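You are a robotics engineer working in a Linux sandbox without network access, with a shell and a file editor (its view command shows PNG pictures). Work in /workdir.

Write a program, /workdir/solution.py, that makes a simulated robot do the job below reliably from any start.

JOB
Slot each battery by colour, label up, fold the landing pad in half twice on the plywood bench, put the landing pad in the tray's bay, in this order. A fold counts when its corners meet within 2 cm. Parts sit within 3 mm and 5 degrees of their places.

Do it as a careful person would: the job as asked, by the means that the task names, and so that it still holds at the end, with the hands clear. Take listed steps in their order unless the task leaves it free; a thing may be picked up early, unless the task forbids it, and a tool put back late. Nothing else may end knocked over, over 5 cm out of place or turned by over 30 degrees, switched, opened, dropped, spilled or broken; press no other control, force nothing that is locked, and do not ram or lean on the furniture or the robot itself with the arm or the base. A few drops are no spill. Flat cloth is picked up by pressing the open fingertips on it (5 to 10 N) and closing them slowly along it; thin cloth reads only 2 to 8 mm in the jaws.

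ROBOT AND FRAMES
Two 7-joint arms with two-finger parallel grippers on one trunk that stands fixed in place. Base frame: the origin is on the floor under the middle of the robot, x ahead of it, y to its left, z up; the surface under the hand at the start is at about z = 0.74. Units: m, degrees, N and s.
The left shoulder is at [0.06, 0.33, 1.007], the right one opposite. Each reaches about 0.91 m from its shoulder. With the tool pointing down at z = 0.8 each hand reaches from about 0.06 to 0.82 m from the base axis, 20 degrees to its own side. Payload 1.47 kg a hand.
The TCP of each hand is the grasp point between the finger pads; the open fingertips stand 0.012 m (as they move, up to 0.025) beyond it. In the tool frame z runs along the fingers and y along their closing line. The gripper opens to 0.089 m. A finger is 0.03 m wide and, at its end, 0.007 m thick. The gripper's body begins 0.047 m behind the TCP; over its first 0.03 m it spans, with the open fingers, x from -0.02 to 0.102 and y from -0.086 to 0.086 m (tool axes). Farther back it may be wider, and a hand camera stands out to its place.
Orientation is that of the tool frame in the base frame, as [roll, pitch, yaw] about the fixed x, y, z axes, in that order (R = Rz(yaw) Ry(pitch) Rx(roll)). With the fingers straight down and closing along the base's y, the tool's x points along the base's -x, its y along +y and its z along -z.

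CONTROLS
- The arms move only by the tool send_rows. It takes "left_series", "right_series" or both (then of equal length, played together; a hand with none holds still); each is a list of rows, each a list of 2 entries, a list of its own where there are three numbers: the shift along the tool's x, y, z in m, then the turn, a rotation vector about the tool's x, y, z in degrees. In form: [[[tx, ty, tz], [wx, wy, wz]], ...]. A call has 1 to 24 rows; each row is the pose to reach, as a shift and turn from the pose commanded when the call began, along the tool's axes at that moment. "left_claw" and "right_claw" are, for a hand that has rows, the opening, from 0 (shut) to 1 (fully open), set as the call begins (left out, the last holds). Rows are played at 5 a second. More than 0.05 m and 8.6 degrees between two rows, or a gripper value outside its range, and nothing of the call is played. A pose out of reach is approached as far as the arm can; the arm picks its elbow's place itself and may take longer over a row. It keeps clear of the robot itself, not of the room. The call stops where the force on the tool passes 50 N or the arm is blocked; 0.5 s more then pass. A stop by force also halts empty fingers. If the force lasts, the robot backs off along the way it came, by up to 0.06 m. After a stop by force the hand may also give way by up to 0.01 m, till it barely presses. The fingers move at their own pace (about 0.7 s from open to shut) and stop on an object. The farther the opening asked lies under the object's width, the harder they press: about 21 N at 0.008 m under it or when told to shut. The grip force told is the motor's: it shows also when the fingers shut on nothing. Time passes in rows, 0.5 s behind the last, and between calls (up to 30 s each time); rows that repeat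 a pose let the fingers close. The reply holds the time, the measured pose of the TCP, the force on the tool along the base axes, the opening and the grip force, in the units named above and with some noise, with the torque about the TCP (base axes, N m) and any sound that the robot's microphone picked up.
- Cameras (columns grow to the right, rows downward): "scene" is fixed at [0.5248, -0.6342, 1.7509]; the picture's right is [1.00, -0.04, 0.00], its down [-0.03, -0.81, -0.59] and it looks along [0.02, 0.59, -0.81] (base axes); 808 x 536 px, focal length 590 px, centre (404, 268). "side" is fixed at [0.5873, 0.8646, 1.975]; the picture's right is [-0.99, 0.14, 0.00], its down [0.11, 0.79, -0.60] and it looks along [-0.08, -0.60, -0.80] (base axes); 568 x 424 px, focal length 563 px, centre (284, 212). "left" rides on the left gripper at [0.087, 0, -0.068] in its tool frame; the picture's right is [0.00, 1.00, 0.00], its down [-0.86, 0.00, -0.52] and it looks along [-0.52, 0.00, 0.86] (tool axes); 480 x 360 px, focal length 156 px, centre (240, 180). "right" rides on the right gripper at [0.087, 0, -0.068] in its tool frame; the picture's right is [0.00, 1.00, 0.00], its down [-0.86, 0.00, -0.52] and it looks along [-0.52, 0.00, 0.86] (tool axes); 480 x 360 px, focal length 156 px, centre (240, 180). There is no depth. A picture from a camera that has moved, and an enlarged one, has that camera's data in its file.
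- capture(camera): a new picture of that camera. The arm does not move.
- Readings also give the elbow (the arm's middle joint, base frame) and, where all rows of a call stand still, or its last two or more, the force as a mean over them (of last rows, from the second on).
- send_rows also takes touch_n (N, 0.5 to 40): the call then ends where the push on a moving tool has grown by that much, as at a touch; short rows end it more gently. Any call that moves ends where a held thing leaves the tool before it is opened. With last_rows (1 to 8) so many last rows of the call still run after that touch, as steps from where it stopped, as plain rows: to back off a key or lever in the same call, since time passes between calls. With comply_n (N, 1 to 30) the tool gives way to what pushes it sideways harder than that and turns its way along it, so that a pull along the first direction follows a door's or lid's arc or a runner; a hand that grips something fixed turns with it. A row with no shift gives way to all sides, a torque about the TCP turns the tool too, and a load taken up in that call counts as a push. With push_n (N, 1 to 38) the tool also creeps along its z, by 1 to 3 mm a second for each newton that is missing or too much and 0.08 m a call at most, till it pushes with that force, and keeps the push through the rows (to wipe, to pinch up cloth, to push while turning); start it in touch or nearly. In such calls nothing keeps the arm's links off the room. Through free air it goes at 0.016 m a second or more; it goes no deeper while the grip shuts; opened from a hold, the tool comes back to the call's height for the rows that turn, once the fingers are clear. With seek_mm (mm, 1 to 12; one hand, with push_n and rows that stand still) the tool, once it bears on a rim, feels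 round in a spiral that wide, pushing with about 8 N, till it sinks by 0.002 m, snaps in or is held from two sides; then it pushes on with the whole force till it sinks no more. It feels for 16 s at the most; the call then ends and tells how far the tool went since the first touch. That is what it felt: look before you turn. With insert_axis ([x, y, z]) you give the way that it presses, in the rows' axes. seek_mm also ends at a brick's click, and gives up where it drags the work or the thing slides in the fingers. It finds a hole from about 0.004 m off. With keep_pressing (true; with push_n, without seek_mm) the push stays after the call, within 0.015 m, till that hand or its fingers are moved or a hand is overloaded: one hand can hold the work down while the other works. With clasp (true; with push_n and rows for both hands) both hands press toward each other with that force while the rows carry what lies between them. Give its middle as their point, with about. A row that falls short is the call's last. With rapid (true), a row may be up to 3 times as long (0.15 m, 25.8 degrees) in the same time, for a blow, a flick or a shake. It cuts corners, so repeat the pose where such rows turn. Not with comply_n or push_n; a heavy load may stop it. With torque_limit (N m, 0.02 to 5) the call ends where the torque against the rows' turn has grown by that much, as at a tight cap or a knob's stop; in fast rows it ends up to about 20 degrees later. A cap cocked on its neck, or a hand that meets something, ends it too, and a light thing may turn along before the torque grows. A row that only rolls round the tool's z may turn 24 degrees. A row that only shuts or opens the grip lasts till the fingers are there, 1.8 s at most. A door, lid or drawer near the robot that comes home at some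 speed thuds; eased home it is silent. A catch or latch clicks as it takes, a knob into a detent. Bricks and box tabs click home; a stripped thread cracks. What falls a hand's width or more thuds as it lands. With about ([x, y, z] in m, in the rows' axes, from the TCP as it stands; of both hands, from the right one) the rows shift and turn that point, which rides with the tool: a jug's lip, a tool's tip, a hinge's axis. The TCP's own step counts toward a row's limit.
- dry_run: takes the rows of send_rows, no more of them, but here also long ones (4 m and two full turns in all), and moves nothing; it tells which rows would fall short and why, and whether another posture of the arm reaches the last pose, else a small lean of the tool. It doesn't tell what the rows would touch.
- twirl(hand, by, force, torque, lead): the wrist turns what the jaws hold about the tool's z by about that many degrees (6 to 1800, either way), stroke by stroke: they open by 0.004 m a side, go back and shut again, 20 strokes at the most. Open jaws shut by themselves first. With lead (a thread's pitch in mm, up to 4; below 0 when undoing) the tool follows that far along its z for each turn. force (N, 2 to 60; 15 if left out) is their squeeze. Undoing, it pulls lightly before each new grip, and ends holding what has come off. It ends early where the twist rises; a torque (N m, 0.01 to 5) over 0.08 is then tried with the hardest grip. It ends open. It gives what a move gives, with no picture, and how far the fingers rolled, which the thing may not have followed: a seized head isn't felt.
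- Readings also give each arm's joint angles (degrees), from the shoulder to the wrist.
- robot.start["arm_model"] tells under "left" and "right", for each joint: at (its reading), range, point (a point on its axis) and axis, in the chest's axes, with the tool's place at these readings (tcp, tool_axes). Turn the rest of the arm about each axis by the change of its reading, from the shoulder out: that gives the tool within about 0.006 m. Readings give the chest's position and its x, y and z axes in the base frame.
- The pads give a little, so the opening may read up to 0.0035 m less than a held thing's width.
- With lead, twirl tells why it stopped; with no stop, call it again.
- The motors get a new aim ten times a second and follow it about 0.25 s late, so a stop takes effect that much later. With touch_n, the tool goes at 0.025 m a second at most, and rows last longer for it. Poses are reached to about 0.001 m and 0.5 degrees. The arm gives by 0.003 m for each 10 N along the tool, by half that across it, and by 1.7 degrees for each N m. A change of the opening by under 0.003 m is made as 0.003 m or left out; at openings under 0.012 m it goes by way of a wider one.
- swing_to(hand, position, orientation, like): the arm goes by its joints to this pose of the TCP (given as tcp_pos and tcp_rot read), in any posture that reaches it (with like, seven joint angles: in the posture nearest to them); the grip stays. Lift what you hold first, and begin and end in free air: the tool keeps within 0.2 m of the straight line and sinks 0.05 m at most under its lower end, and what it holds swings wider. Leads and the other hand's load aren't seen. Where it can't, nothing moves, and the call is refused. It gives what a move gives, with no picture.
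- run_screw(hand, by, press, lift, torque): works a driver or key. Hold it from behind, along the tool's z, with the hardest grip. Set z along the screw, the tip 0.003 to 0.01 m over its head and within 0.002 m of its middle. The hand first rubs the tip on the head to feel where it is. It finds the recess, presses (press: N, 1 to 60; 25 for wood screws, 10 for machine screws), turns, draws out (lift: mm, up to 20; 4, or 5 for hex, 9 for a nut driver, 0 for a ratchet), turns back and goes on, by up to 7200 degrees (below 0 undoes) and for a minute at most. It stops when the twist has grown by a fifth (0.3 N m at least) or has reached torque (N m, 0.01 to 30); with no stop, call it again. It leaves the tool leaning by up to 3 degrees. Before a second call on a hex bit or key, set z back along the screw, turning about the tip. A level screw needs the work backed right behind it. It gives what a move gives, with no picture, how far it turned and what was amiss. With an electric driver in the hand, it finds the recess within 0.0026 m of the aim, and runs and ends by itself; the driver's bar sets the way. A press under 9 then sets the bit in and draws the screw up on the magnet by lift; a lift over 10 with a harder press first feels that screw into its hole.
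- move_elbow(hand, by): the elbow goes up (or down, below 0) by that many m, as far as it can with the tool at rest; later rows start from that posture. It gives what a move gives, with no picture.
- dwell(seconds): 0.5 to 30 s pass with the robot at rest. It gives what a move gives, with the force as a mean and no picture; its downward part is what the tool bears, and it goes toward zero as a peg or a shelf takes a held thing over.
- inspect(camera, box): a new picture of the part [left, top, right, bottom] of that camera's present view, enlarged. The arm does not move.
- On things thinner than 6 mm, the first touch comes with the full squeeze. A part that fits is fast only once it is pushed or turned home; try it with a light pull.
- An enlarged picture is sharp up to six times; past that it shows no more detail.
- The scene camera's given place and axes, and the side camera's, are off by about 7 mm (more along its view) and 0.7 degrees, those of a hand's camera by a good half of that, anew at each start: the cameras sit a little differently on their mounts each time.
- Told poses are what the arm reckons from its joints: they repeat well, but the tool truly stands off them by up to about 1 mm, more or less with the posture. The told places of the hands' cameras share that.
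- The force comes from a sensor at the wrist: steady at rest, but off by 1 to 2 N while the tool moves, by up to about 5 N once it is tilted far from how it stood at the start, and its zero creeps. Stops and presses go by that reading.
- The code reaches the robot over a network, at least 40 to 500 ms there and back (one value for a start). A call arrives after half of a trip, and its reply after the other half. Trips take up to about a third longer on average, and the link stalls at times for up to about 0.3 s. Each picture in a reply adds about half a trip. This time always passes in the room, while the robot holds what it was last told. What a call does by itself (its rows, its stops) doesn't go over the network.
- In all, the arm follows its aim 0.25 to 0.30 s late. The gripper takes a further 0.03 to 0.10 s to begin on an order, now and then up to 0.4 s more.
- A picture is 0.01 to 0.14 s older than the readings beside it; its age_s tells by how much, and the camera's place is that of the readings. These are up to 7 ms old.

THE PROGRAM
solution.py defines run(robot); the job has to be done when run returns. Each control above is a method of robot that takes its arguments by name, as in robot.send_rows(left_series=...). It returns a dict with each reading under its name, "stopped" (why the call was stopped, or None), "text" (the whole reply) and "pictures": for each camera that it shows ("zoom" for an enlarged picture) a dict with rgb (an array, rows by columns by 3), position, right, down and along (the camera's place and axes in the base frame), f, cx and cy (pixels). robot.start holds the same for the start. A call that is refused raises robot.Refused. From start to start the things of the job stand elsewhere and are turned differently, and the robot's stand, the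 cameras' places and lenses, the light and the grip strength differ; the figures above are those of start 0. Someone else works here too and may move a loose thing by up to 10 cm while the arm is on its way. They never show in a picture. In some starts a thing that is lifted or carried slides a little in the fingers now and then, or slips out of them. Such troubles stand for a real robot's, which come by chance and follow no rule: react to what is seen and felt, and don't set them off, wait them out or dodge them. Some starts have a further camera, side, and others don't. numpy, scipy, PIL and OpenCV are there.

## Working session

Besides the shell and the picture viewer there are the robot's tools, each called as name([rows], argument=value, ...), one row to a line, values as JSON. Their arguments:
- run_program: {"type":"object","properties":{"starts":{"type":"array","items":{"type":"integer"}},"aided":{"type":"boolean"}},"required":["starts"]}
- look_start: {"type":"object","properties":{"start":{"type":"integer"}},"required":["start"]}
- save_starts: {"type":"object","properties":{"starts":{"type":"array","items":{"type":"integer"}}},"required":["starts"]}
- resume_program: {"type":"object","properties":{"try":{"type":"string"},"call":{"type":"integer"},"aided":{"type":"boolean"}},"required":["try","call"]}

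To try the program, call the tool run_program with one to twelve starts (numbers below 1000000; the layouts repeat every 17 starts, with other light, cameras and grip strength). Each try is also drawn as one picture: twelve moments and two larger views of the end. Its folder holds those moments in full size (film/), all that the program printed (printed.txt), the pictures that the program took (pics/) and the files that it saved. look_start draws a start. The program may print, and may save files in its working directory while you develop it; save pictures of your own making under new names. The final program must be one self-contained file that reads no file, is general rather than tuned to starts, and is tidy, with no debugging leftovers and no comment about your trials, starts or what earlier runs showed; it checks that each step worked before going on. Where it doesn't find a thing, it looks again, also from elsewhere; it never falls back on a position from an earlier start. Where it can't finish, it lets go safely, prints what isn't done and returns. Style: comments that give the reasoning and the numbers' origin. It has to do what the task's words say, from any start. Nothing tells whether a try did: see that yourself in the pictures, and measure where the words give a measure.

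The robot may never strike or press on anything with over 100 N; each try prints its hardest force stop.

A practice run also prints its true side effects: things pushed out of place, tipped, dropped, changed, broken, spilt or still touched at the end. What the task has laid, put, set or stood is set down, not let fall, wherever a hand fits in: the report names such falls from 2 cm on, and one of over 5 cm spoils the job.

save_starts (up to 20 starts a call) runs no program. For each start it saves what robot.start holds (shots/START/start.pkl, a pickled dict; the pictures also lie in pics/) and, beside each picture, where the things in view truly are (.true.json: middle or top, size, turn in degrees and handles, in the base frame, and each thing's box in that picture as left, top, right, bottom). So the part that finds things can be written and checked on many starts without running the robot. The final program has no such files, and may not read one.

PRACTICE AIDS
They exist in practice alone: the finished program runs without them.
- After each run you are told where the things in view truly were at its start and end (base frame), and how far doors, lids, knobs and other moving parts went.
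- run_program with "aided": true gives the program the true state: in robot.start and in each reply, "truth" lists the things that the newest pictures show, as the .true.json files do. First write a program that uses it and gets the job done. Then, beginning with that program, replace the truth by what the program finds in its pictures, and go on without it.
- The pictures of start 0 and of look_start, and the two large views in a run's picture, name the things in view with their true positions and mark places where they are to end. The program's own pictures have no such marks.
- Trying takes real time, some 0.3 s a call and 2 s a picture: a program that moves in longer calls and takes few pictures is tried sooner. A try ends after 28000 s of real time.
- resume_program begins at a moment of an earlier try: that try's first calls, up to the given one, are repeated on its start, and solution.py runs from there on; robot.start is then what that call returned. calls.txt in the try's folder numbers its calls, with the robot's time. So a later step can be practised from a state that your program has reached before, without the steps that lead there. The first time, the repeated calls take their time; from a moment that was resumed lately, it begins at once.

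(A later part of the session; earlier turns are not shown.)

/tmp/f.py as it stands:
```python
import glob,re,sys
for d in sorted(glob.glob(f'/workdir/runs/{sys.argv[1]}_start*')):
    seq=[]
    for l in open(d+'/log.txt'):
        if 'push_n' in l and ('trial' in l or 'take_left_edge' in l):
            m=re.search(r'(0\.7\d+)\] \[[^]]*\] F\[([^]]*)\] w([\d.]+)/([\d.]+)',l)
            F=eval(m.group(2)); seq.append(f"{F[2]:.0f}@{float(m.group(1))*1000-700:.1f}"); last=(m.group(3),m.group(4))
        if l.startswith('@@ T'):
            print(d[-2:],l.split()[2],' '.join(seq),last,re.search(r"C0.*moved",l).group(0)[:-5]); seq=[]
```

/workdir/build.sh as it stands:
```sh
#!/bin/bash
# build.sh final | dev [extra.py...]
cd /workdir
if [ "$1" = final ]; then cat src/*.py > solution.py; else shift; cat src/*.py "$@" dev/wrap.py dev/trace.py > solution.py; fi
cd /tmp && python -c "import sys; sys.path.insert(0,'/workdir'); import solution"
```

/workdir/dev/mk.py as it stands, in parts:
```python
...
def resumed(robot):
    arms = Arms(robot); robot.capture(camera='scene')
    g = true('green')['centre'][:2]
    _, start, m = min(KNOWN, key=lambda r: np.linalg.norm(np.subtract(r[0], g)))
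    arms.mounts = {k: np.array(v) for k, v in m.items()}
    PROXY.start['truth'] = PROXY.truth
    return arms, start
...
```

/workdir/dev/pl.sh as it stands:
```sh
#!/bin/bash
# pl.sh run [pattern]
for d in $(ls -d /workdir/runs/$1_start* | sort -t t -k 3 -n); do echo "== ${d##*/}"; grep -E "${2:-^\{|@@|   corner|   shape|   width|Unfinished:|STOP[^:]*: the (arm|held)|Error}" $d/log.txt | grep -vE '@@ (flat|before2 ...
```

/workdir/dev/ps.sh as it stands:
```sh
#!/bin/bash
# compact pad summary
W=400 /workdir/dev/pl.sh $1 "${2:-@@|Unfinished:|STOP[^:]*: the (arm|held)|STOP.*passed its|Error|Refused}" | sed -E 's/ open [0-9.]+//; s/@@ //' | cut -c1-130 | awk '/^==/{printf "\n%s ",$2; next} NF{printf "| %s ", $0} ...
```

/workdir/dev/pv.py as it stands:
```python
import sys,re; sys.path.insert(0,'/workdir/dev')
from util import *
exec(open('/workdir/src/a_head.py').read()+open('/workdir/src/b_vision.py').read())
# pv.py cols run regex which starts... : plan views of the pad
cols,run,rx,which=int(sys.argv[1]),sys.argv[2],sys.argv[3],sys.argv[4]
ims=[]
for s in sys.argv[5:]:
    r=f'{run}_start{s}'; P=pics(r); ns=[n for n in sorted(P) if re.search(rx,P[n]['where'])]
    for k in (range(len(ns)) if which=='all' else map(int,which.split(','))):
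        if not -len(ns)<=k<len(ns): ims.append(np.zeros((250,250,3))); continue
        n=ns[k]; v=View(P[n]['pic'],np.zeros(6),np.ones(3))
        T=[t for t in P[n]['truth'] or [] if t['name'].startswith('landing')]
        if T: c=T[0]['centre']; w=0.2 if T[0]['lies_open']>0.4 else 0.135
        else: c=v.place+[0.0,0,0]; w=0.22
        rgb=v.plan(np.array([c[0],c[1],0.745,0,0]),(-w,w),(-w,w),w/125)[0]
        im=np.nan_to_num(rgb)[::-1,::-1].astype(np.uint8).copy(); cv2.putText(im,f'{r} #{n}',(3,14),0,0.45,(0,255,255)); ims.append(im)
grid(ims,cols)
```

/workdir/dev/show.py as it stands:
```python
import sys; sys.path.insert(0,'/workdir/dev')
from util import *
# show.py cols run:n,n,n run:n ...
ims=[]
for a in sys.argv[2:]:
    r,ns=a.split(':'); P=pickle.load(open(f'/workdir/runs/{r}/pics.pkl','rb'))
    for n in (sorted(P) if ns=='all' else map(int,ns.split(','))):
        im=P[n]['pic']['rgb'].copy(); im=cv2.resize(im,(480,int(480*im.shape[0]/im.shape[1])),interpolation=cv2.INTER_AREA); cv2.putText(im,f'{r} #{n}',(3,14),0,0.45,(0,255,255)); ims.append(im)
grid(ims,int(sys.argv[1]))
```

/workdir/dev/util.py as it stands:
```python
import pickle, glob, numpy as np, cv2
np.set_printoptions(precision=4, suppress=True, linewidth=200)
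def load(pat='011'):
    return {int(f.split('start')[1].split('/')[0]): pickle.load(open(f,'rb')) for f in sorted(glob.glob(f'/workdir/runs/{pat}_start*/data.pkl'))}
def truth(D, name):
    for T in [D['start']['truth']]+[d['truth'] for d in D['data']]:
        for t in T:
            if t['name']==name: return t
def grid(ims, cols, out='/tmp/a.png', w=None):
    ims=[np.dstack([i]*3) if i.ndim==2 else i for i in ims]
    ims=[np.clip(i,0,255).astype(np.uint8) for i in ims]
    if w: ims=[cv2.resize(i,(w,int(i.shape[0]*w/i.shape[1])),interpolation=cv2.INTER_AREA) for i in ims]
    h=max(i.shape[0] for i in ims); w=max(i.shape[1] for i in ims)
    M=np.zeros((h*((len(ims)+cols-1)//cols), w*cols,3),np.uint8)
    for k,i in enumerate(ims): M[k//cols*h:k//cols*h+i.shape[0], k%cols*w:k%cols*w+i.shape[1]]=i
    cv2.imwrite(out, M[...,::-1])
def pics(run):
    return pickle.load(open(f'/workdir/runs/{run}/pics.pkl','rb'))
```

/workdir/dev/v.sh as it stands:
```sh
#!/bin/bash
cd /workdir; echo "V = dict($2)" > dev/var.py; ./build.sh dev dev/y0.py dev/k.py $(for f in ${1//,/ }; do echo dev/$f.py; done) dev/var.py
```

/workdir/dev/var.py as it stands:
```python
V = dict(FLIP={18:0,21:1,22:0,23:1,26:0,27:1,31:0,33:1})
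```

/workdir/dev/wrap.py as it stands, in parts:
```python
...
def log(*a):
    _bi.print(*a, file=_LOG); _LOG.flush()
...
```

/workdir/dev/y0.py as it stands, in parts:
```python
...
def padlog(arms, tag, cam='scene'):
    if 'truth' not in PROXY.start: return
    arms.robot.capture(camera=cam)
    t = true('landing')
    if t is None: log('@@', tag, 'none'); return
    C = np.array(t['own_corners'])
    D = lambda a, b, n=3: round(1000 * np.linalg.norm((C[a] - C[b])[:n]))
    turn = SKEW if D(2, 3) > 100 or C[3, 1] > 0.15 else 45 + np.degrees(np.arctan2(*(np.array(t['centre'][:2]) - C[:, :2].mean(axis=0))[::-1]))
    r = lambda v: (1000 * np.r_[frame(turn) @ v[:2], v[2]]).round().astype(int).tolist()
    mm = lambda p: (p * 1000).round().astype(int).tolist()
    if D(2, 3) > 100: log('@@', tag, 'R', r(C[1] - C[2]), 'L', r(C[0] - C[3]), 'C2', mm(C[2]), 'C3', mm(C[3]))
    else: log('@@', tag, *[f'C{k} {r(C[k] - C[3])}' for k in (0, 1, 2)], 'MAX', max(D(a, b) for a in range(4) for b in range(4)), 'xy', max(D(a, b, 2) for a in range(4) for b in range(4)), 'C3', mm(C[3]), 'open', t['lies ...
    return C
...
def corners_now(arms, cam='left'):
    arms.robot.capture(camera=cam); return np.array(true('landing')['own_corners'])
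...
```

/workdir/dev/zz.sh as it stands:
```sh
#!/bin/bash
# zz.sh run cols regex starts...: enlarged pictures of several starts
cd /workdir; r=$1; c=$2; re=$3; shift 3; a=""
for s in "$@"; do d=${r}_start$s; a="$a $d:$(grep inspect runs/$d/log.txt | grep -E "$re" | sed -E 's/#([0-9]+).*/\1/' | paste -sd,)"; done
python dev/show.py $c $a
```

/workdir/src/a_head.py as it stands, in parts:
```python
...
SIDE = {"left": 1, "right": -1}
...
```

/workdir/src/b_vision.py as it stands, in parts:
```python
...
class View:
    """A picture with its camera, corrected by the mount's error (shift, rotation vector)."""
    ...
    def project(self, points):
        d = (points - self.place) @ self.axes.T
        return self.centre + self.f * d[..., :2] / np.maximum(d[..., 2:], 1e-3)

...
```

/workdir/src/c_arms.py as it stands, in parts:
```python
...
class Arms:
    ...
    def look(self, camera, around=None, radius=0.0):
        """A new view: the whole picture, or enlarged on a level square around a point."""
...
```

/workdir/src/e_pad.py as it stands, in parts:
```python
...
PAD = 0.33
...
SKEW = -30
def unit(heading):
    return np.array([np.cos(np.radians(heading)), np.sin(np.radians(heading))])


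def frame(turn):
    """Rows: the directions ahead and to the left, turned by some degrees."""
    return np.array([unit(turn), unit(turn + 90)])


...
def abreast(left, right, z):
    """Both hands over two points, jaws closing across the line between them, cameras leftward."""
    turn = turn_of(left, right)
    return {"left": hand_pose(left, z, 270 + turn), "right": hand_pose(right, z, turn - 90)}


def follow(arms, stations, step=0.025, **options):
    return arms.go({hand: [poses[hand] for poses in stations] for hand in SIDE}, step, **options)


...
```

```bash
cd /workdir && dev/ps.sh 084 | sed -E 's/ C[23] \[[0-9]{3},[-0-9]+,7[0-9]+\]//g'; rm -f /tmp/a.png; python dev/pv.py 6 084 look_down 2,-3,-1 18 21 22 23 26 27 31 33
```

```text
084_start18 | edge 221.5 | w 2.9 3.6 | drape err [1,-2] [4,-1] len 331 | prepat R [4,7,1] L [7,3,1] | prepat R [4,7,1] L [-2,3,0] | F1 R [0,4,2] L [-2,3,0] | SL R [-1,3,5] L [-2,1,0] | jut 24 | sw 2.3 | w 3.6 | prepat C0 [-5,3,0] C1 [-3,4,1] C2 [-3,1,5] MAX 6 xy 6 top 0.769 | F2 C0 [-4,2,0] C1 [-3,4,1] C2 [-2,0,5] MAX 6 xy 5 top 0.769 | SL C0 [-5,2,1] C1 [-4,4,3] C2 [-4,-1,7] MAX 8 xy 5 top 0.769 | jut 19 | sw 3.6 | prepat C0 [-4,0,0] C1 [-4,1,2] C2 [-3,-6,6] MAX 9 xy 7 top 0.772 | BAY C0 [-4,1,0] C1 [-4,1,2] C2 [-3,-6,6] MAX 9 xy 7 top 0.772 
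084_start21 | edge 219.5 | w 3.9 3.9 | drape err [-2,-3] [4,-1] len 329 | prepat R [7,2,3] L [5,2,1] | prepat R [7,2,3] L [-3,2,0] | F1 R [4,0,1] L [-3,2,0] | SL R [4,0,2] L [-4,1,0] | jut 21 | sw 2.3 | w 3.5 | prepat C0 [-7,2,0] C1 [-3,3,6] C2 [-3,-1,8] MAX 9 xy 7 top 0.769 | F2 C0 [-7,2,0] C1 [-4,2,5] C2 [-4,-1,7] MAX 8 xy 7 top 0.769 | SL C0 [-6,1,-1] C1 [-4,2,6] C2 [-3,-1,8] MAX 10 xy 6 top 0.769 | jut 19 | sw 3.5 | prepat C0 [-3,10,4] C1 [-2,14,-5] C2 [2,17,-5] MAX 18 xy 17 top 0.765 | BAY C0 [-3,10,3] C1 [-2,14,-5] C2 [2,16,-5] MAX 17 xy 16 top 0.765 
084_start22 | edge 218.5 | w 3.5 2.4 | drape err [-3,-2] [2,1] len 330 | prepat R [8,0,1] L [3,1,0] | prepat R [8,0,1] L [-5,1,0] | F1 R [-1,1,0] L [-5,1,0] | SL R [-1,1,1] L [-6,0,0] | jut 20 | sw 2.4 | w 6.4 | prepat C0 [-8,2,0] C1 [-9,5,7] C2 [-5,2,7] MAX 12 xy 10 top 0.769 | F2 C0 [-9,2,0] C1 [-10,5,6] C2 [-6,1,6] MAX 12 xy 11 top 0.768 | SL C0 [-9,1,0] C1 [-10,4,7] C2 [-7,0,7] MAX 13 xy 11 top 0.768 | jut 16 | sw 3.5 | prepat C0 [-10,1,0] C1 [-10,0,9] C2 [-5,-8,7] MAX 13 xy 10 top 0.772 | BAY C0 [-10,1,0] C1 [-10,0,9] C2 [-5,-8,7] MAX 13 xy 10 top 0.772 
084_start23 | edge 220.5 | w 5.1 3.7 | drape err [1,-3] [4,2] len 328 | prepat R [7,2,1] L [3,2,0] | prepat R [7,2,1] L [-2,1,0] | F1 R [0,2,0] L [-2,1,0] | SL R [0,2,1] L [-3,1,0] | jut 23 | sw 2.4 | w 4.4 | prepat C0 [-5,3,0] C1 [-4,6,5] C2 [-4,1,5] MAX 9 xy 7 top 0.775 | F2 C0 [-5,2,0] C1 [-4,6,5] C2 [-3,2,5] MAX 9 xy 7 top 0.775 | SL C0 [-6,1,1] C1 [-6,4,6] C2 [-5,1,6] MAX 9 xy 7 top 0.774 | jut 20 | sw 3.1 | prepat R [3,-4,1] L [-260,90,9] | BAY R [3,-4,0] L [-259,91,3] 
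084_start26 | edge 221.5 | w 3.6 4.0 | drape err [3,0] [4,2] len 331 | prepat R [17,9,1] L [6,2,0] | prepat R [17,9,1] L [-1,3,0] | F1 R [12,8,1] L [0,4,0] | SL R [12,8,3] L [-1,4,0] | jut 23 | sw 2.4 | w 4.0 | prepat C0 [-3,5,0] C1 [8,1,13] C2 [3,1,15] MAX 18 xy 12 top 0.767 | F2 C0 [-3,5,0] C1 [9,2,10] C2 [3,2,12] MAX 16 xy 13 top 0.767 | SL C0 [-4,5,1] C1 [8,4,13] C2 [1,1,14] MAX 17 xy 11 top 0.768 | jut 24 | sw 4.0 | prepat C0 [-4,7,0] C1 [8,1,12] C2 [3,-4,12] MAX 18 xy 13 top 0.772 | BAY C0 [-4,7,0] C1 [8,1,10] C2 [2,-4,11] MAX 17 xy 13 top 0.772 
084_start27 | edge 220.5 | w 2.4 2.4 | drape err [1,-2] [3,0] len 332 | prepat R [11,7,1] L [4,3,1] | prepat R [11,7,1] L [-4,2,0] | F1 R [9,7,1] L [-4,2,0] | SL R [9,6,3] L [-5,3,0] | jut 22 | sw 2.7 | w 6.5 | prepat C0 [-7,5,0] C1 [-3,-3,9] C2 [-7,-3,16] MAX 18 xy 9 top 0.767 | F2 C0 [-8,4,0] C1 [-3,-5,9] C2 [-7,-3,11] MAX 14 xy 11 top 0.766 | SL C0 [-9,3,0] C1 [-1,-7,11] C2 [-8,-5,13] MAX 16 xy 12 top 0.766 | jut 21 | sw 3.7 | prepat R [7,-8,1] L [-264,-77,9] | BAY R [8,-7,1] L [-264,-77,8] 
084_start31 | edge 221.5 | w 4.8 4.4 | drape err [1,-2] [5,-1] len 331 | prepat R [8,2,1] L [7,2,1] | prepat R [8,2,1] L [0,2,0] | F1 R [0,2,1] L [0,2,0] | SL R [1,3,2] L [-1,2,0] | jut 23 | sw 2.4 | w 4.8 | prepat C0 [-3,3,1] C1 [-2,3,5] C2 [-1,-1,6] MAX 6 xy 4 top 0.77 | F2 C0 [-2,2,1] C1 [-2,3,5] C2 [-1,-1,6] MAX 6 xy 3 top 0.77 | SL C0 [-4,1,0] C1 [-3,2,6] C2 [-2,-1,7] MAX 8 xy 4 top 0.77 | jut 16 | sw 4.0 | prepat C0 [-3,2,0] C1 [-2,0,8] C2 [-1,-5,8] MAX 11 xy 7 top 0.773 | BAY C0 [-3,2,0] C1 [-3,1,8] C2 [-1,-5,8] MAX 11 xy 7 top 0.773 
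084_start33 | edge 220.5 | w 2.4 2.8 | drape err [-7,-3] [5,0] len 319 | prepat R [45,18,0] L [5,2,8] | prepat R [45,18,0] L [2,3,2] | F1 R [44,29,0] L [2,3,2] | SL R [37,34,3] L [0,6,2] | jut 23 | sw 2.1 | w 9.1 | prepat C0 [-3,7,1] C1 [36,-26,5] C2 [6,7,5] MAX 50 xy 50 top 0.77 | F2 C0 [-4,6,0] C1 [36,-26,4] C2 [6,8,4] MAX 50 xy 50 top 0.77 | SL C0 [-5,6,1] C1 [40,-18,5] C2 [2,9,5] MAX 51 xy 51 top 0.768 | jut 20 | sw 3.2 | prepat R [46,-14,-10] L [-251,105,10] | BAY R [49,-17,-4] L [-255,99,-6] 
```

View /tmp/a.png

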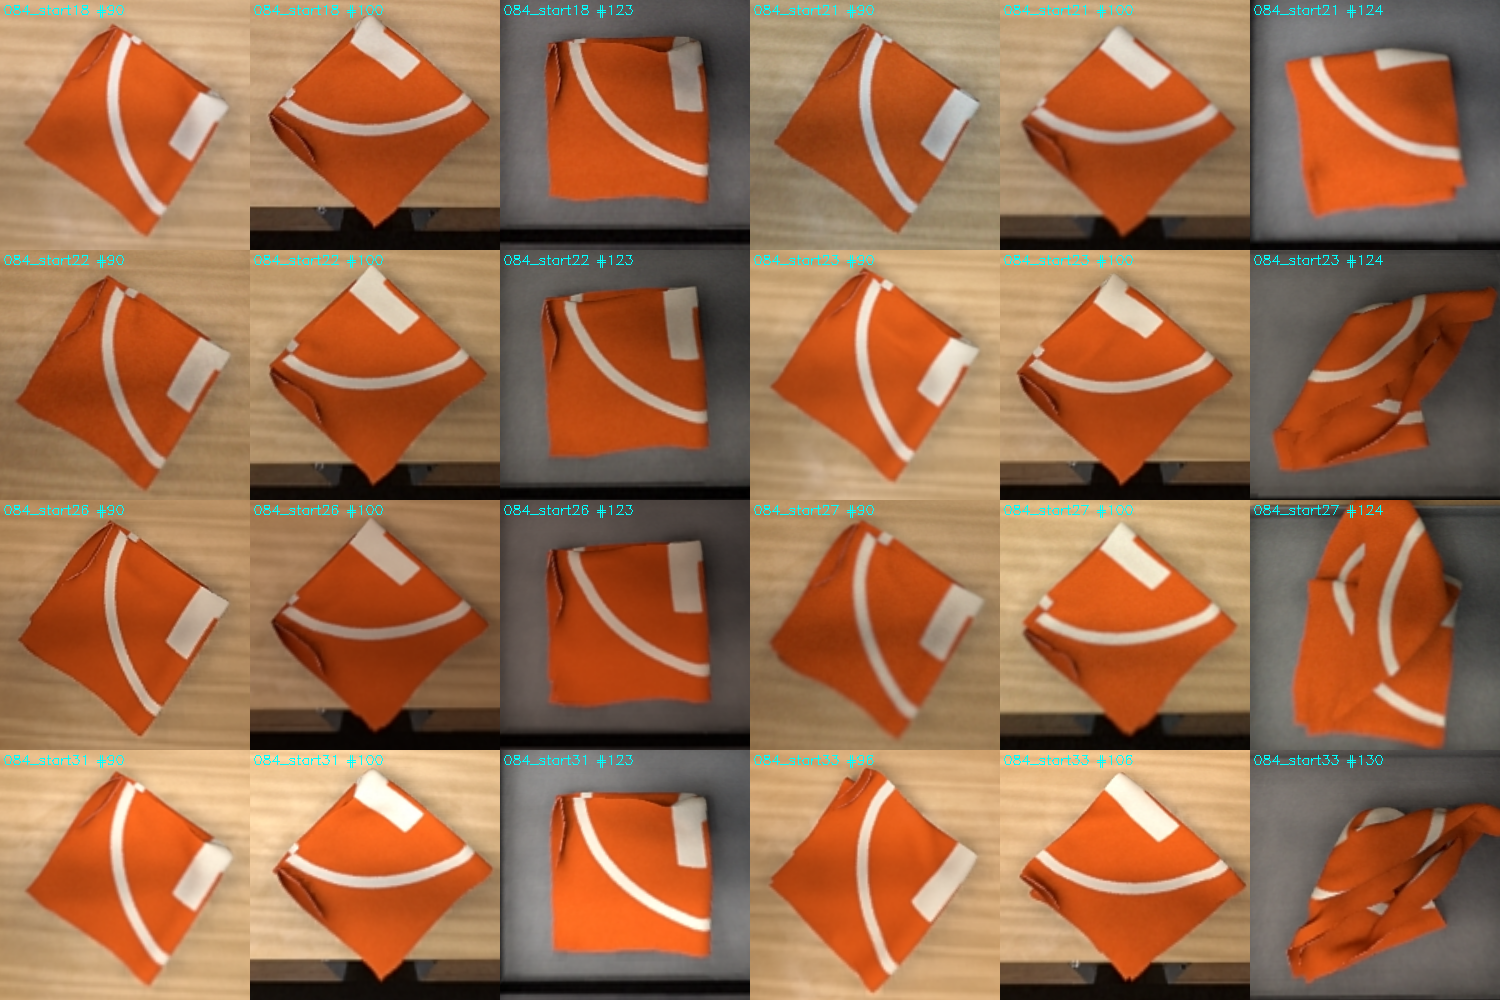

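```bash
cd /workdir && grep -E "^#(1[0-9]|2[0-9]|3[0-4]) " runs/084_start33/log.txt | sed -E 's/<fold_toward_robot<DEV//; s/\[-?1[78][0-9.]+, -?0\.[0-9], /[/g' | cut -c1-210; rm -f /tmp/a.png; python dev/show.py 4 084_start33:11,13,27,28,45 084_start26:27,28,45
```

```text
#10 17.9  [follow<take_near_corners] {'left_claw': 0.45, 'right_claw': 0.45} l: [0.4419, 0.3274, 0.829] [91.7] F[-0.1, -0.3, 0.3] w0.0395/0.1 r: [0.4526, 0.008, 0.8311] [92.1] F[0.1, 0.3, 0.5] w0.0399/0.1  
#11 capture {'camera': 'left'} [look<corner_near<take_near_corners]
#12 inspect {'camera': 'left', 'box': [184, 127, 291, 207]} [look<corner_near<take_near_corners]
#13 capture {'camera': 'right'} [look<corner_near<take_near_corners]
#14 inspect {'camera': 'right', 'box': [192, 130, 296, 207]} [look<corner_near<take_near_corners]
#15 19.4  [follow<take_near_corners] {} l: [0.4503, 0.3155, 0.7997] [91.7] F[-0.1, 0.0, 0.0] w0.0395/0.1 r: [0.4618, 0.021, 0.7991] [92.0] F[0.3, 0.2, 0.2] w0.0399/0.1  
#16 20.4  [pinch<pinch<take_near_corners] {'left_claw': 0.45, 'right_claw': 0.45} l: [0.4504, 0.3161, 0.7682] [92.1] F[0.0, -0.1, 0.1] w0.0395/0.0 r: [0.4611, 0.0206, 0.7677] [92.1] F[0.0, 0.2, 0.0] w0.0399/0.2
#17 21.6  [press<pinch<pinch<take_near_corners] {'push_n': 7, 'left_claw': 0.45, 'right_claw': 0.45} l: [0.4519, 0.3158, 0.7647] [92.2] F[0.1, 0.9, 5.9] w0.0399/1.2 r: [0.4631, 0.0208, 0.7646] [92.0] F[0.1, -0.
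#18 22.9  [press<pinch<pinch<take_near_corners] {'push_n': 7, 'left_claw': 0.35, 'right_claw': 0.35} l: [0.4521, 0.3161, 0.7656] [92.2] F[0.7, 0.2, 5.4] w0.0315/0.8 r: [0.463, 0.0211, 0.7658] [92.3] F[1.3, 0.0,
#19 24.2  [press<pinch<pinch<take_near_corners] {'push_n': 7, 'left_claw': 0.25, 'right_claw': 0.25} l: [0.4525, 0.3162, 0.7661] [92.2] F[1.3, 0.3, 7.5] w0.022/1.4 r: [0.463, 0.0211, 0.7662] [92.3] F[1.4, 0.0, 
#20 25.5  [press<pinch<pinch<take_near_corners] {'push_n': 7, 'left_claw': 0.16, 'right_claw': 0.16} l: [0.4525, 0.3161, 0.7662] [92.2] F[1.3, 0.1, 6.7] w0.0109/0.7 r: [0.4632, 0.0212, 0.7663] [92.2] F[1.7, 0.0
#21 31.5  [press<pinch<pinch<take_near_corners] {'push_n': 7, 'left_claw': 0.0, 'right_claw': 0.0} l: [0.451, 0.3159, 0.7657] [91.6] F[0.8, -0.5, 5.4] w0.0024/5.8 r: [0.4619, 0.0215, 0.7661] [92.3] F[-0.2, 0.1,
#22 33.3  [follow<take_near_corners] {} l: [0.4483, 0.3157, 0.7965] [92.2] F[0.1, 0.0, 0.0] w0.0024/5.2 r: [0.4602, 0.0195, 0.7953] [92.2] F[0.2, 0.4, 0.0] w0.0024/2.9  
#23 36.4  [follow<drape] {} l: [0.3705, 0.2762, 1.1176] [60.0] F[-0.3, -0.2, -0.3] w0.0024/4.9 r: [0.2222, 0.0197, 1.1164] [60.0] F[0.1, 0.4, 0.2] w0.0024/3.0  
#24 38.0 dwell [drape] {'seconds': 1}  
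#25 43.4  [follow<drape] {} l: [0.5666, 0.1624, 0.8689] [60.0] F[-0.2, -0.1, 0.3] w0.0024/5.2 r: [0.4182, -0.095, 0.8686] [60.0] F[-0.2, 0.1, 0.2] w0.0024/2.9  
#26 44.2  [follow<drape] {} l: [0.5517, 0.1708, 0.8674] [59.9] F[-0.6, 0.1, -0.3] w0.0024/5.3 r: [0.4043, -0.0861, 0.8672] [60.0] F[0.1, 0.2, 0.1] w0.0024/3.5  
#27 capture {'camera': 'left'} [look<drape]
#28 capture {'camera': 'right'} [look<drape]
#29 capture {'camera': 'left'} [corners_now<note]
#30 46.6  [follow] {} l: [0.4809, 0.2181, 0.7883] [49.1] F[-0.6, -0.9, -0.2] w0.0024/4.9 r: [0.2834, -0.0112, 0.7874] [49.2] F[0.7, 0.3, 0.0] w0.0024/3.2  
#31 47.5  [follow] {} l: [0.4811, 0.2176, 0.7801] [49.0] F[-0.3, -0.3, 0.0] w0.0024/4.8 r: [0.2848, -0.0108, 0.7803] [49.1] F[0.4, 0.4, 0.1] w0.0024/3.1  
#32 49.1  [release] {'left_claw': 0.39, 'right_claw': 0.39} l: [0.4811, 0.2177, 0.7801] [49.0] F[-0.1, -0.1, -0.1] w0.0343/0.0 r: [0.2848, -0.011, 0.7802] [49.2] F[0.1, 0.3, 0.0] w0.0353/0.2  
#33 50.5  [release] {} l: [0.4813, 0.2181, 0.8485] [49.0] F[-0.2, -0.2, -0.2] w0.0343/0.1 r: [0.2843, -0.0109, 0.8487] [49.2] F[0.3, 0.3, 0.0] w0.0353/0.0  
#34 53.7  [park] {} r: [0.3603, -0.4516, 0.9991] [90.0] F[0.5, 0.0, -0.1] w0.0353/0.0  
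```

View /tmp/a.png

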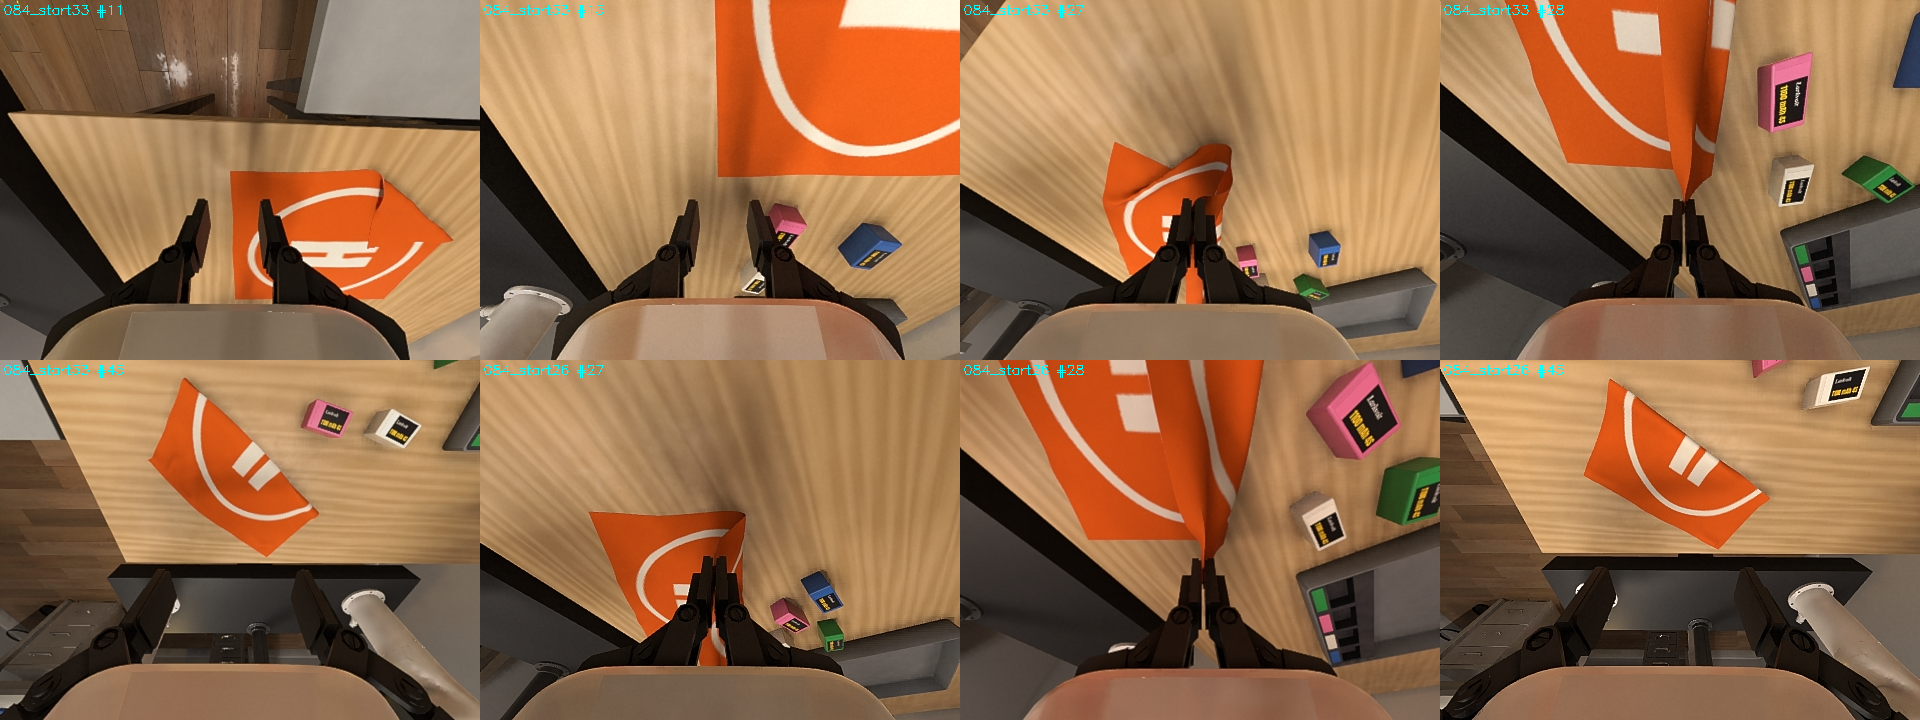

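```bash
cd /workdir && cat > dev/f1.py <<'EOF'
def DEV(robot):
    globals().update(V)
    arms, start = resumed(robot)
    hem = np.array([0.2405, -0.01]) + PAD / 2 * unit(SKEW + 90); x, y = frame(SKEW)
    span = np.linalg.norm(arms.aims['left'][:2] - arms.aims['right'][:2])
    first = dict(arms.aims); last = abreast(hem - 0.03 * x + span / 2 * y, hem - 0.03 * x - span / 2 * y, 1.12)
    for part in PARTS:
        follow(arms, [{h: first[h] + part * (last[h] - first[h]) for h in SIDE}], STEP)
        C = corners_now(arms, 'scene'); log('@@', part, (C[3] * 1000).round(), round(1000 * np.linalg.norm(C[3] - C[0])), round(1000 * np.linalg.norm(C[3] - C[2])))
        arms.look('scene', 0.65 * C[3] + 0.35 * C[0] * (1, 1, 0) + (0, 0, 0.27), 0.11)
EOF
dev/v.sh f1 "PARTS=(0.2,0.35,0.45,0.55,0.62,0.69,0.76,0.83,0.9,1.0), STEP=0.035"
```

```text
(no output)
```

resume_program(try="084_start33", call=22, aided=true)

```text
start 33: the program ran to its end; ended at 48 s after 41 calls; force stops 0; side effects: landing pad is still touched; picture: runs/085_start33/film.png
truly, at the start (base frame, m): green flight pack middle [0.624, -0.235, 0.756], turned -59.0 degrees; pink flight pack middle [0.532, -0.066, 0.756], turned -104.0 degrees; white flight pack middle [0.52, -0.178, 0.756], turned -109.0 degrees; blue flight pack middle [0.669, -0.097, 0.756], turned -101.0 degrees; landing pad middle [0.601, 0.171, 0.741], its own corners [[0.435, 0.331, 0.741], [0.447, 0.003, 0.741], [0.777, 0.021, 0.741], [0.658, 0.197, 0.741]], 88% lying open; plywood bench top [0.625, -0.325, 0.74], turned -90.0 degrees; tray's bay top [0.714, -0.45, 0.744], turned -90.0 degrees; grey field tray middle [0.67, -0.45, 0.758], turned -90.0 degrees
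truly, at the end (base frame, m): green flight pack middle [0.624, -0.235, 0.756], turned -59.0 degrees; pink flight pack middle [0.532, -0.066, 0.756], turned -104.0 degrees; white flight pack middle [0.52, -0.178, 0.756], turned -109.0 degrees; blue flight pack middle [0.669, -0.097, 0.756], turned -101.0 degrees; landing pad middle [0.3, 0.15, 0.955], its own corners [[0.376, 0.286, 1.095], [0.213, 0.02, 1.084], [0.213, 0.018, 0.783], [0.395, 0.284, 0.801]], 9% lying open; plywood bench top [0.625, -0.325, 0.74], turned -90.0 degrees; tray's bay top [0.714, -0.45, 0.744], turned -90.0 degrees
```

```bash
cd /workdir && ls -d runs/085* && dev/ps.sh 085; rm -f /tmp/a.png; dev/zz.sh 085 4 . 33
```

```text
runs/085_start33

085_start33 | 0.2 [580. 177. 741.] 225 211 | 0.35 [510. 168. 741.] 222 211 | 0.45 [464. 168. 744.] 228 213 | 0.55 [420. 169. 759.] 235 210 | 0.62 [397. 168. 775.] 238 206 | 0.69 [428. 175. 761.] 266 203 | 0.76 [412. 207. 747.] 285 234 | 0.83 [402. 307. 751.] 290 332 | 0.9 [415. 285. 770.] 295 325 | 1.0 [393. 291. 801.] 295 328 
```

View /tmp/a.png

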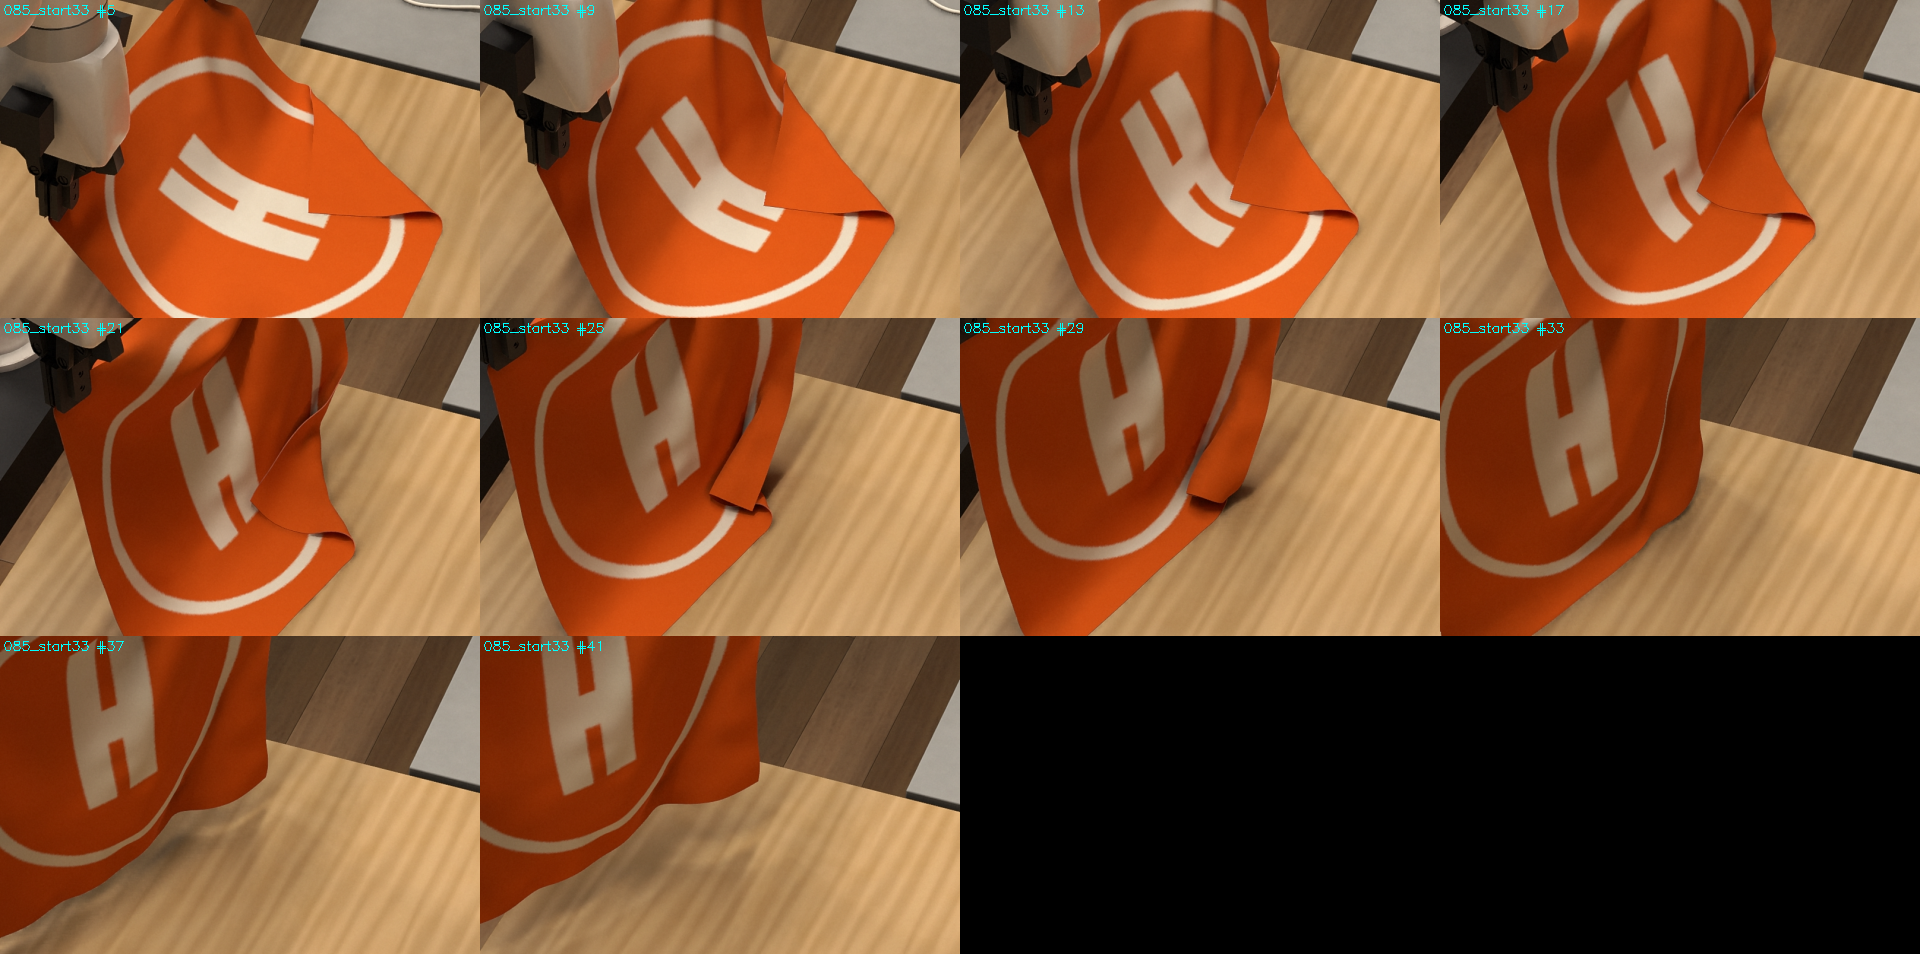

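```bash
cd /workdir && cat > dev/f2.py <<'EOF'
import sys,re; sys.path.insert(0,'/workdir/dev')
from util import *
exec(open('/workdir/src/a_head.py').read()+open('/workdir/src/b_vision.py').read())
ims=[]
for r in sys.argv[1:]:
    P=pics(r)
    for n in (9,11):
        v=View(P[n]['pic'],np.zeros(6),np.ones(3))
        T=[t for t in P[9]['truth'] if t['name'].startswith('landing')][0]; C=np.array(T['own_corners'])
        u=(C[2]-C[1])/np.linalg.norm(C[2]-C[1]); c=C[0]+u*0.2
        uv=v.project(c+[0,0,0.005]).astype(int); w=30 if n==9 else 40
        im=cv2.resize(cv2.getRectSubPix(P[n]['pic']['rgb'],(2*w,2*w),tuple(map(float,uv))),(240,240),interpolation=cv2.INTER_CUBIC)
        cv2.putText(im,f'{r} #{n}',(3,14),0,0.45,(0,255,255)); ims.append(im)
    print(r, T['top_z'], (1000*np.array([(C[3]-C[0])@u, np.cross(u,C[3]-C[0])[2]])).round(), C[3,2])
grid(ims,6)
EOF
python dev/f2.py 083_start22 084_start33 084_start22 084_start18 084_start21 084_start23 084_start26 084_start27 084_start31; for d in runs/0[5-8]*_start*; do grep -lE "^@@ (F1|draped)" $d/log.txt >/dev/null 2>&1 && echo -n "$(basename $d) " && grep -E "^@@ F1" $d/log.txt | head -1; done 2>/dev/null | awk '{gsub(/[\[\],]/," "); if ($5^2+$6^2>600 || $9^2+$10^2>600) print}' | cut -c1-120; grep -lE "^@@ F1" runs/*/log.txt | wc -l
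```

```text
083_start22 0.752 [ 216. -146.] 0.741
084_start33 0.752 [ 215. -146.] 0.741
084_start22 0.752 [ 216. -146.] 0.741
084_start18 0.752 [ 216. -145.] 0.741
084_start21 0.752 [ 215. -146.] 0.741
084_start23 0.752 [ 216. -145.] 0.741
084_start26 0.752 [ 216. -145.] 0.741
084_start27 0.752 [ 216. -145.] 0.741
084_start31 0.752 [ 216. -145.] 0.741
071_start22 @@ F1 R  60  -67  5  L  -54  -50  2  C2  187  -19  720  C3  445  190  741 
082_start18 @@ F1 R  22  -28  0  L  -65  -4  0  C2  202  -2  739  C3  438  225  741 
083_start22 @@ F1 R  36  -32  1  L  -50  -20  5  C2  215  -5  740  C3  460  221  741 
084_start33 @@ F1 R  44  29  0  L  2  3  2  C2  241  -1  741  C3  470  244  741 
37
```

View /tmp/a.png

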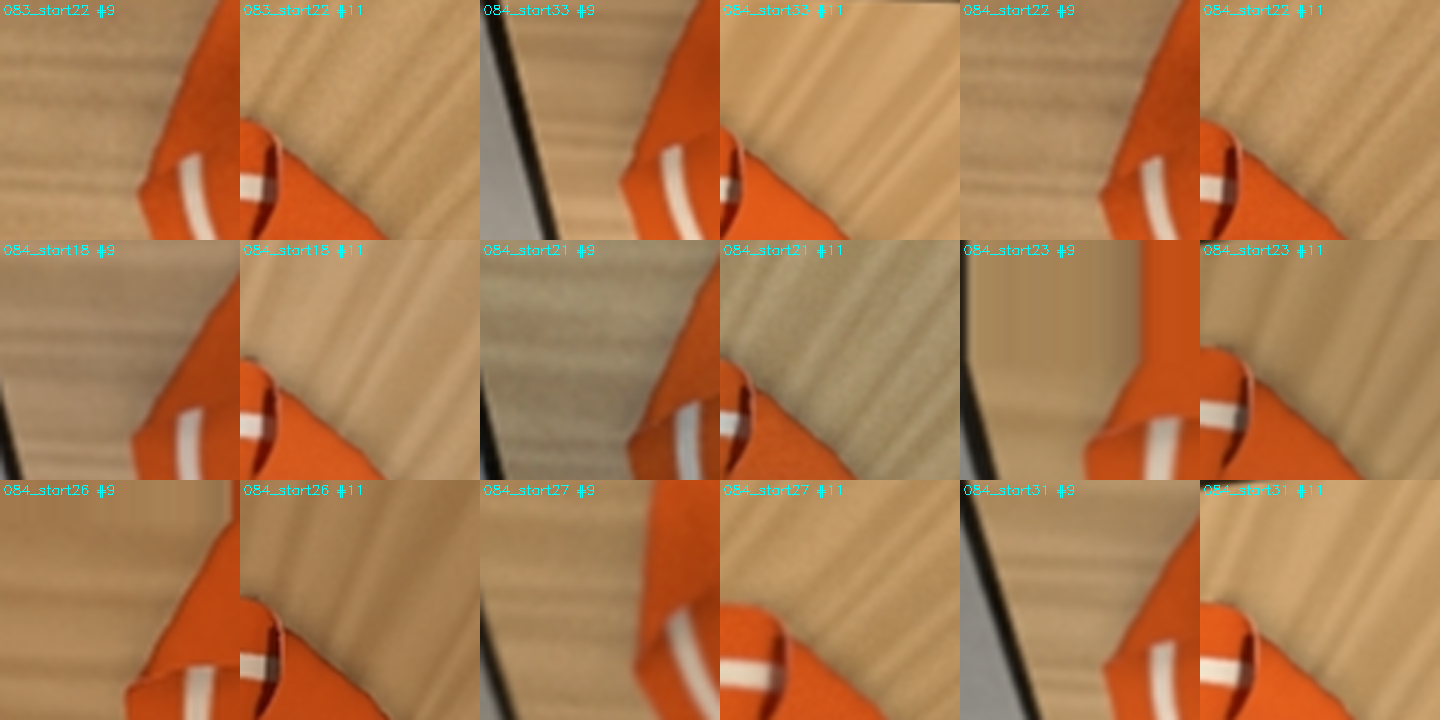

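```bash
cd /workdir && cat > dev/f1.py <<'EOF'
def DEV(robot):
    globals().update(V)
    arms, start = resumed(robot)
    hem = np.array([0.2405, -0.01]) + PAD / 2 * unit(SKEW + 90); x, y = frame(SKEW)
    span = np.linalg.norm(arms.aims['left'][:2] - arms.aims['right'][:2])
    first = dict(arms.aims); last = abreast(hem - 0.03 * x + span / 2 * y, hem - 0.03 * x - span / 2 * y, 1.12)
    for part in PARTS:
        if part: follow(arms, [{h: first[h] + part * (last[h] - first[h]) for h in SIDE}], STEP)
        C = corners_now(arms, 'scene'); log('@@', part, (C[3] * 1000).round(), round(1000 * np.linalg.norm(C[3] - C[0])), round(1000 * np.linalg.norm(C[3] - C[2])))
        p = np.array([C[3, 0] - 0.035, C[3, 1] + 0.135, 0.745])
        arms.look('scene', p, 0.03); arms.look('left', p, 0.05)
EOF
dev/v.sh f1 "PARTS=(0,0.05,0.1,0.15,0.2,0.3), STEP=0.035"
```

```text
(no output)
```

resume_program(try="084_start33", call=22, aided=true)

```text
start 33: the program ran to its end; ended at 41 s after 36 calls; force stops 0; side effects: landing pad is still touched; picture: runs/086_start33/film.png
truly, at the start (base frame, m): green flight pack middle [0.624, -0.235, 0.756], turned -59.0 degrees; pink flight pack middle [0.532, -0.066, 0.756], turned -104.0 degrees; white flight pack middle [0.52, -0.178, 0.756], turned -109.0 degrees; blue flight pack middle [0.669, -0.097, 0.756], turned -101.0 degrees; landing pad middle [0.601, 0.171, 0.741], its own corners [[0.435, 0.331, 0.741], [0.447, 0.003, 0.741], [0.777, 0.021, 0.741], [0.658, 0.197, 0.741]], 88% lying open; plywood bench top [0.625, -0.325, 0.74], turned -90.0 degrees; tray's bay top [0.714, -0.45, 0.744], turned -90.0 degrees; grey field tray middle [0.67, -0.45, 0.758], turned -90.0 degrees
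truly, at the end (base frame, m): green flight pack middle [0.624, -0.235, 0.756], turned -59.0 degrees; pink flight pack middle [0.532, -0.066, 0.756], turned -104.0 degrees; white flight pack middle [0.52, -0.178, 0.756], turned -109.0 degrees; blue flight pack middle [0.669, -0.097, 0.756], turned -101.0 degrees; landing pad middle [0.494, 0.151, 0.779], its own corners [[0.426, 0.315, 0.868], [0.379, 0.015, 0.857], [0.632, -0.018, 0.741], [0.537, 0.171, 0.741]], 67% lying open; plywood bench top [0.625, -0.325, 0.74], turned -90.0 degrees; tray's bay top [0.714, -0.45, 0.744], turned -90.0 degrees; white lead middle [0.6, 0.535, 0.742]; white plug middle [0.698, 0.495, 0.746], turned -90.0 degrees; white plug middle [0.698, 0.575, 0.746], turned -90.0 degrees; yellow lead middle [0.6, 0.68, 0.742]
```

```bash
cd /workdir && dev/ps.sh 086; rm -f /tmp/a.png; dev/zz.sh 086 4 . 33
```

```text
086_start33 | 0 [648. 193. 741.] 243 211 | 0.05 [633. 190. 741.] 236 211 | 0.1 [617. 186. 741.] 232 211 | 0.15 [599. 181. 741.] 229 211 | 0.2 [581. 177. 741.] 226 211 | 0.3 [537. 171. 741.] 222 212 
```

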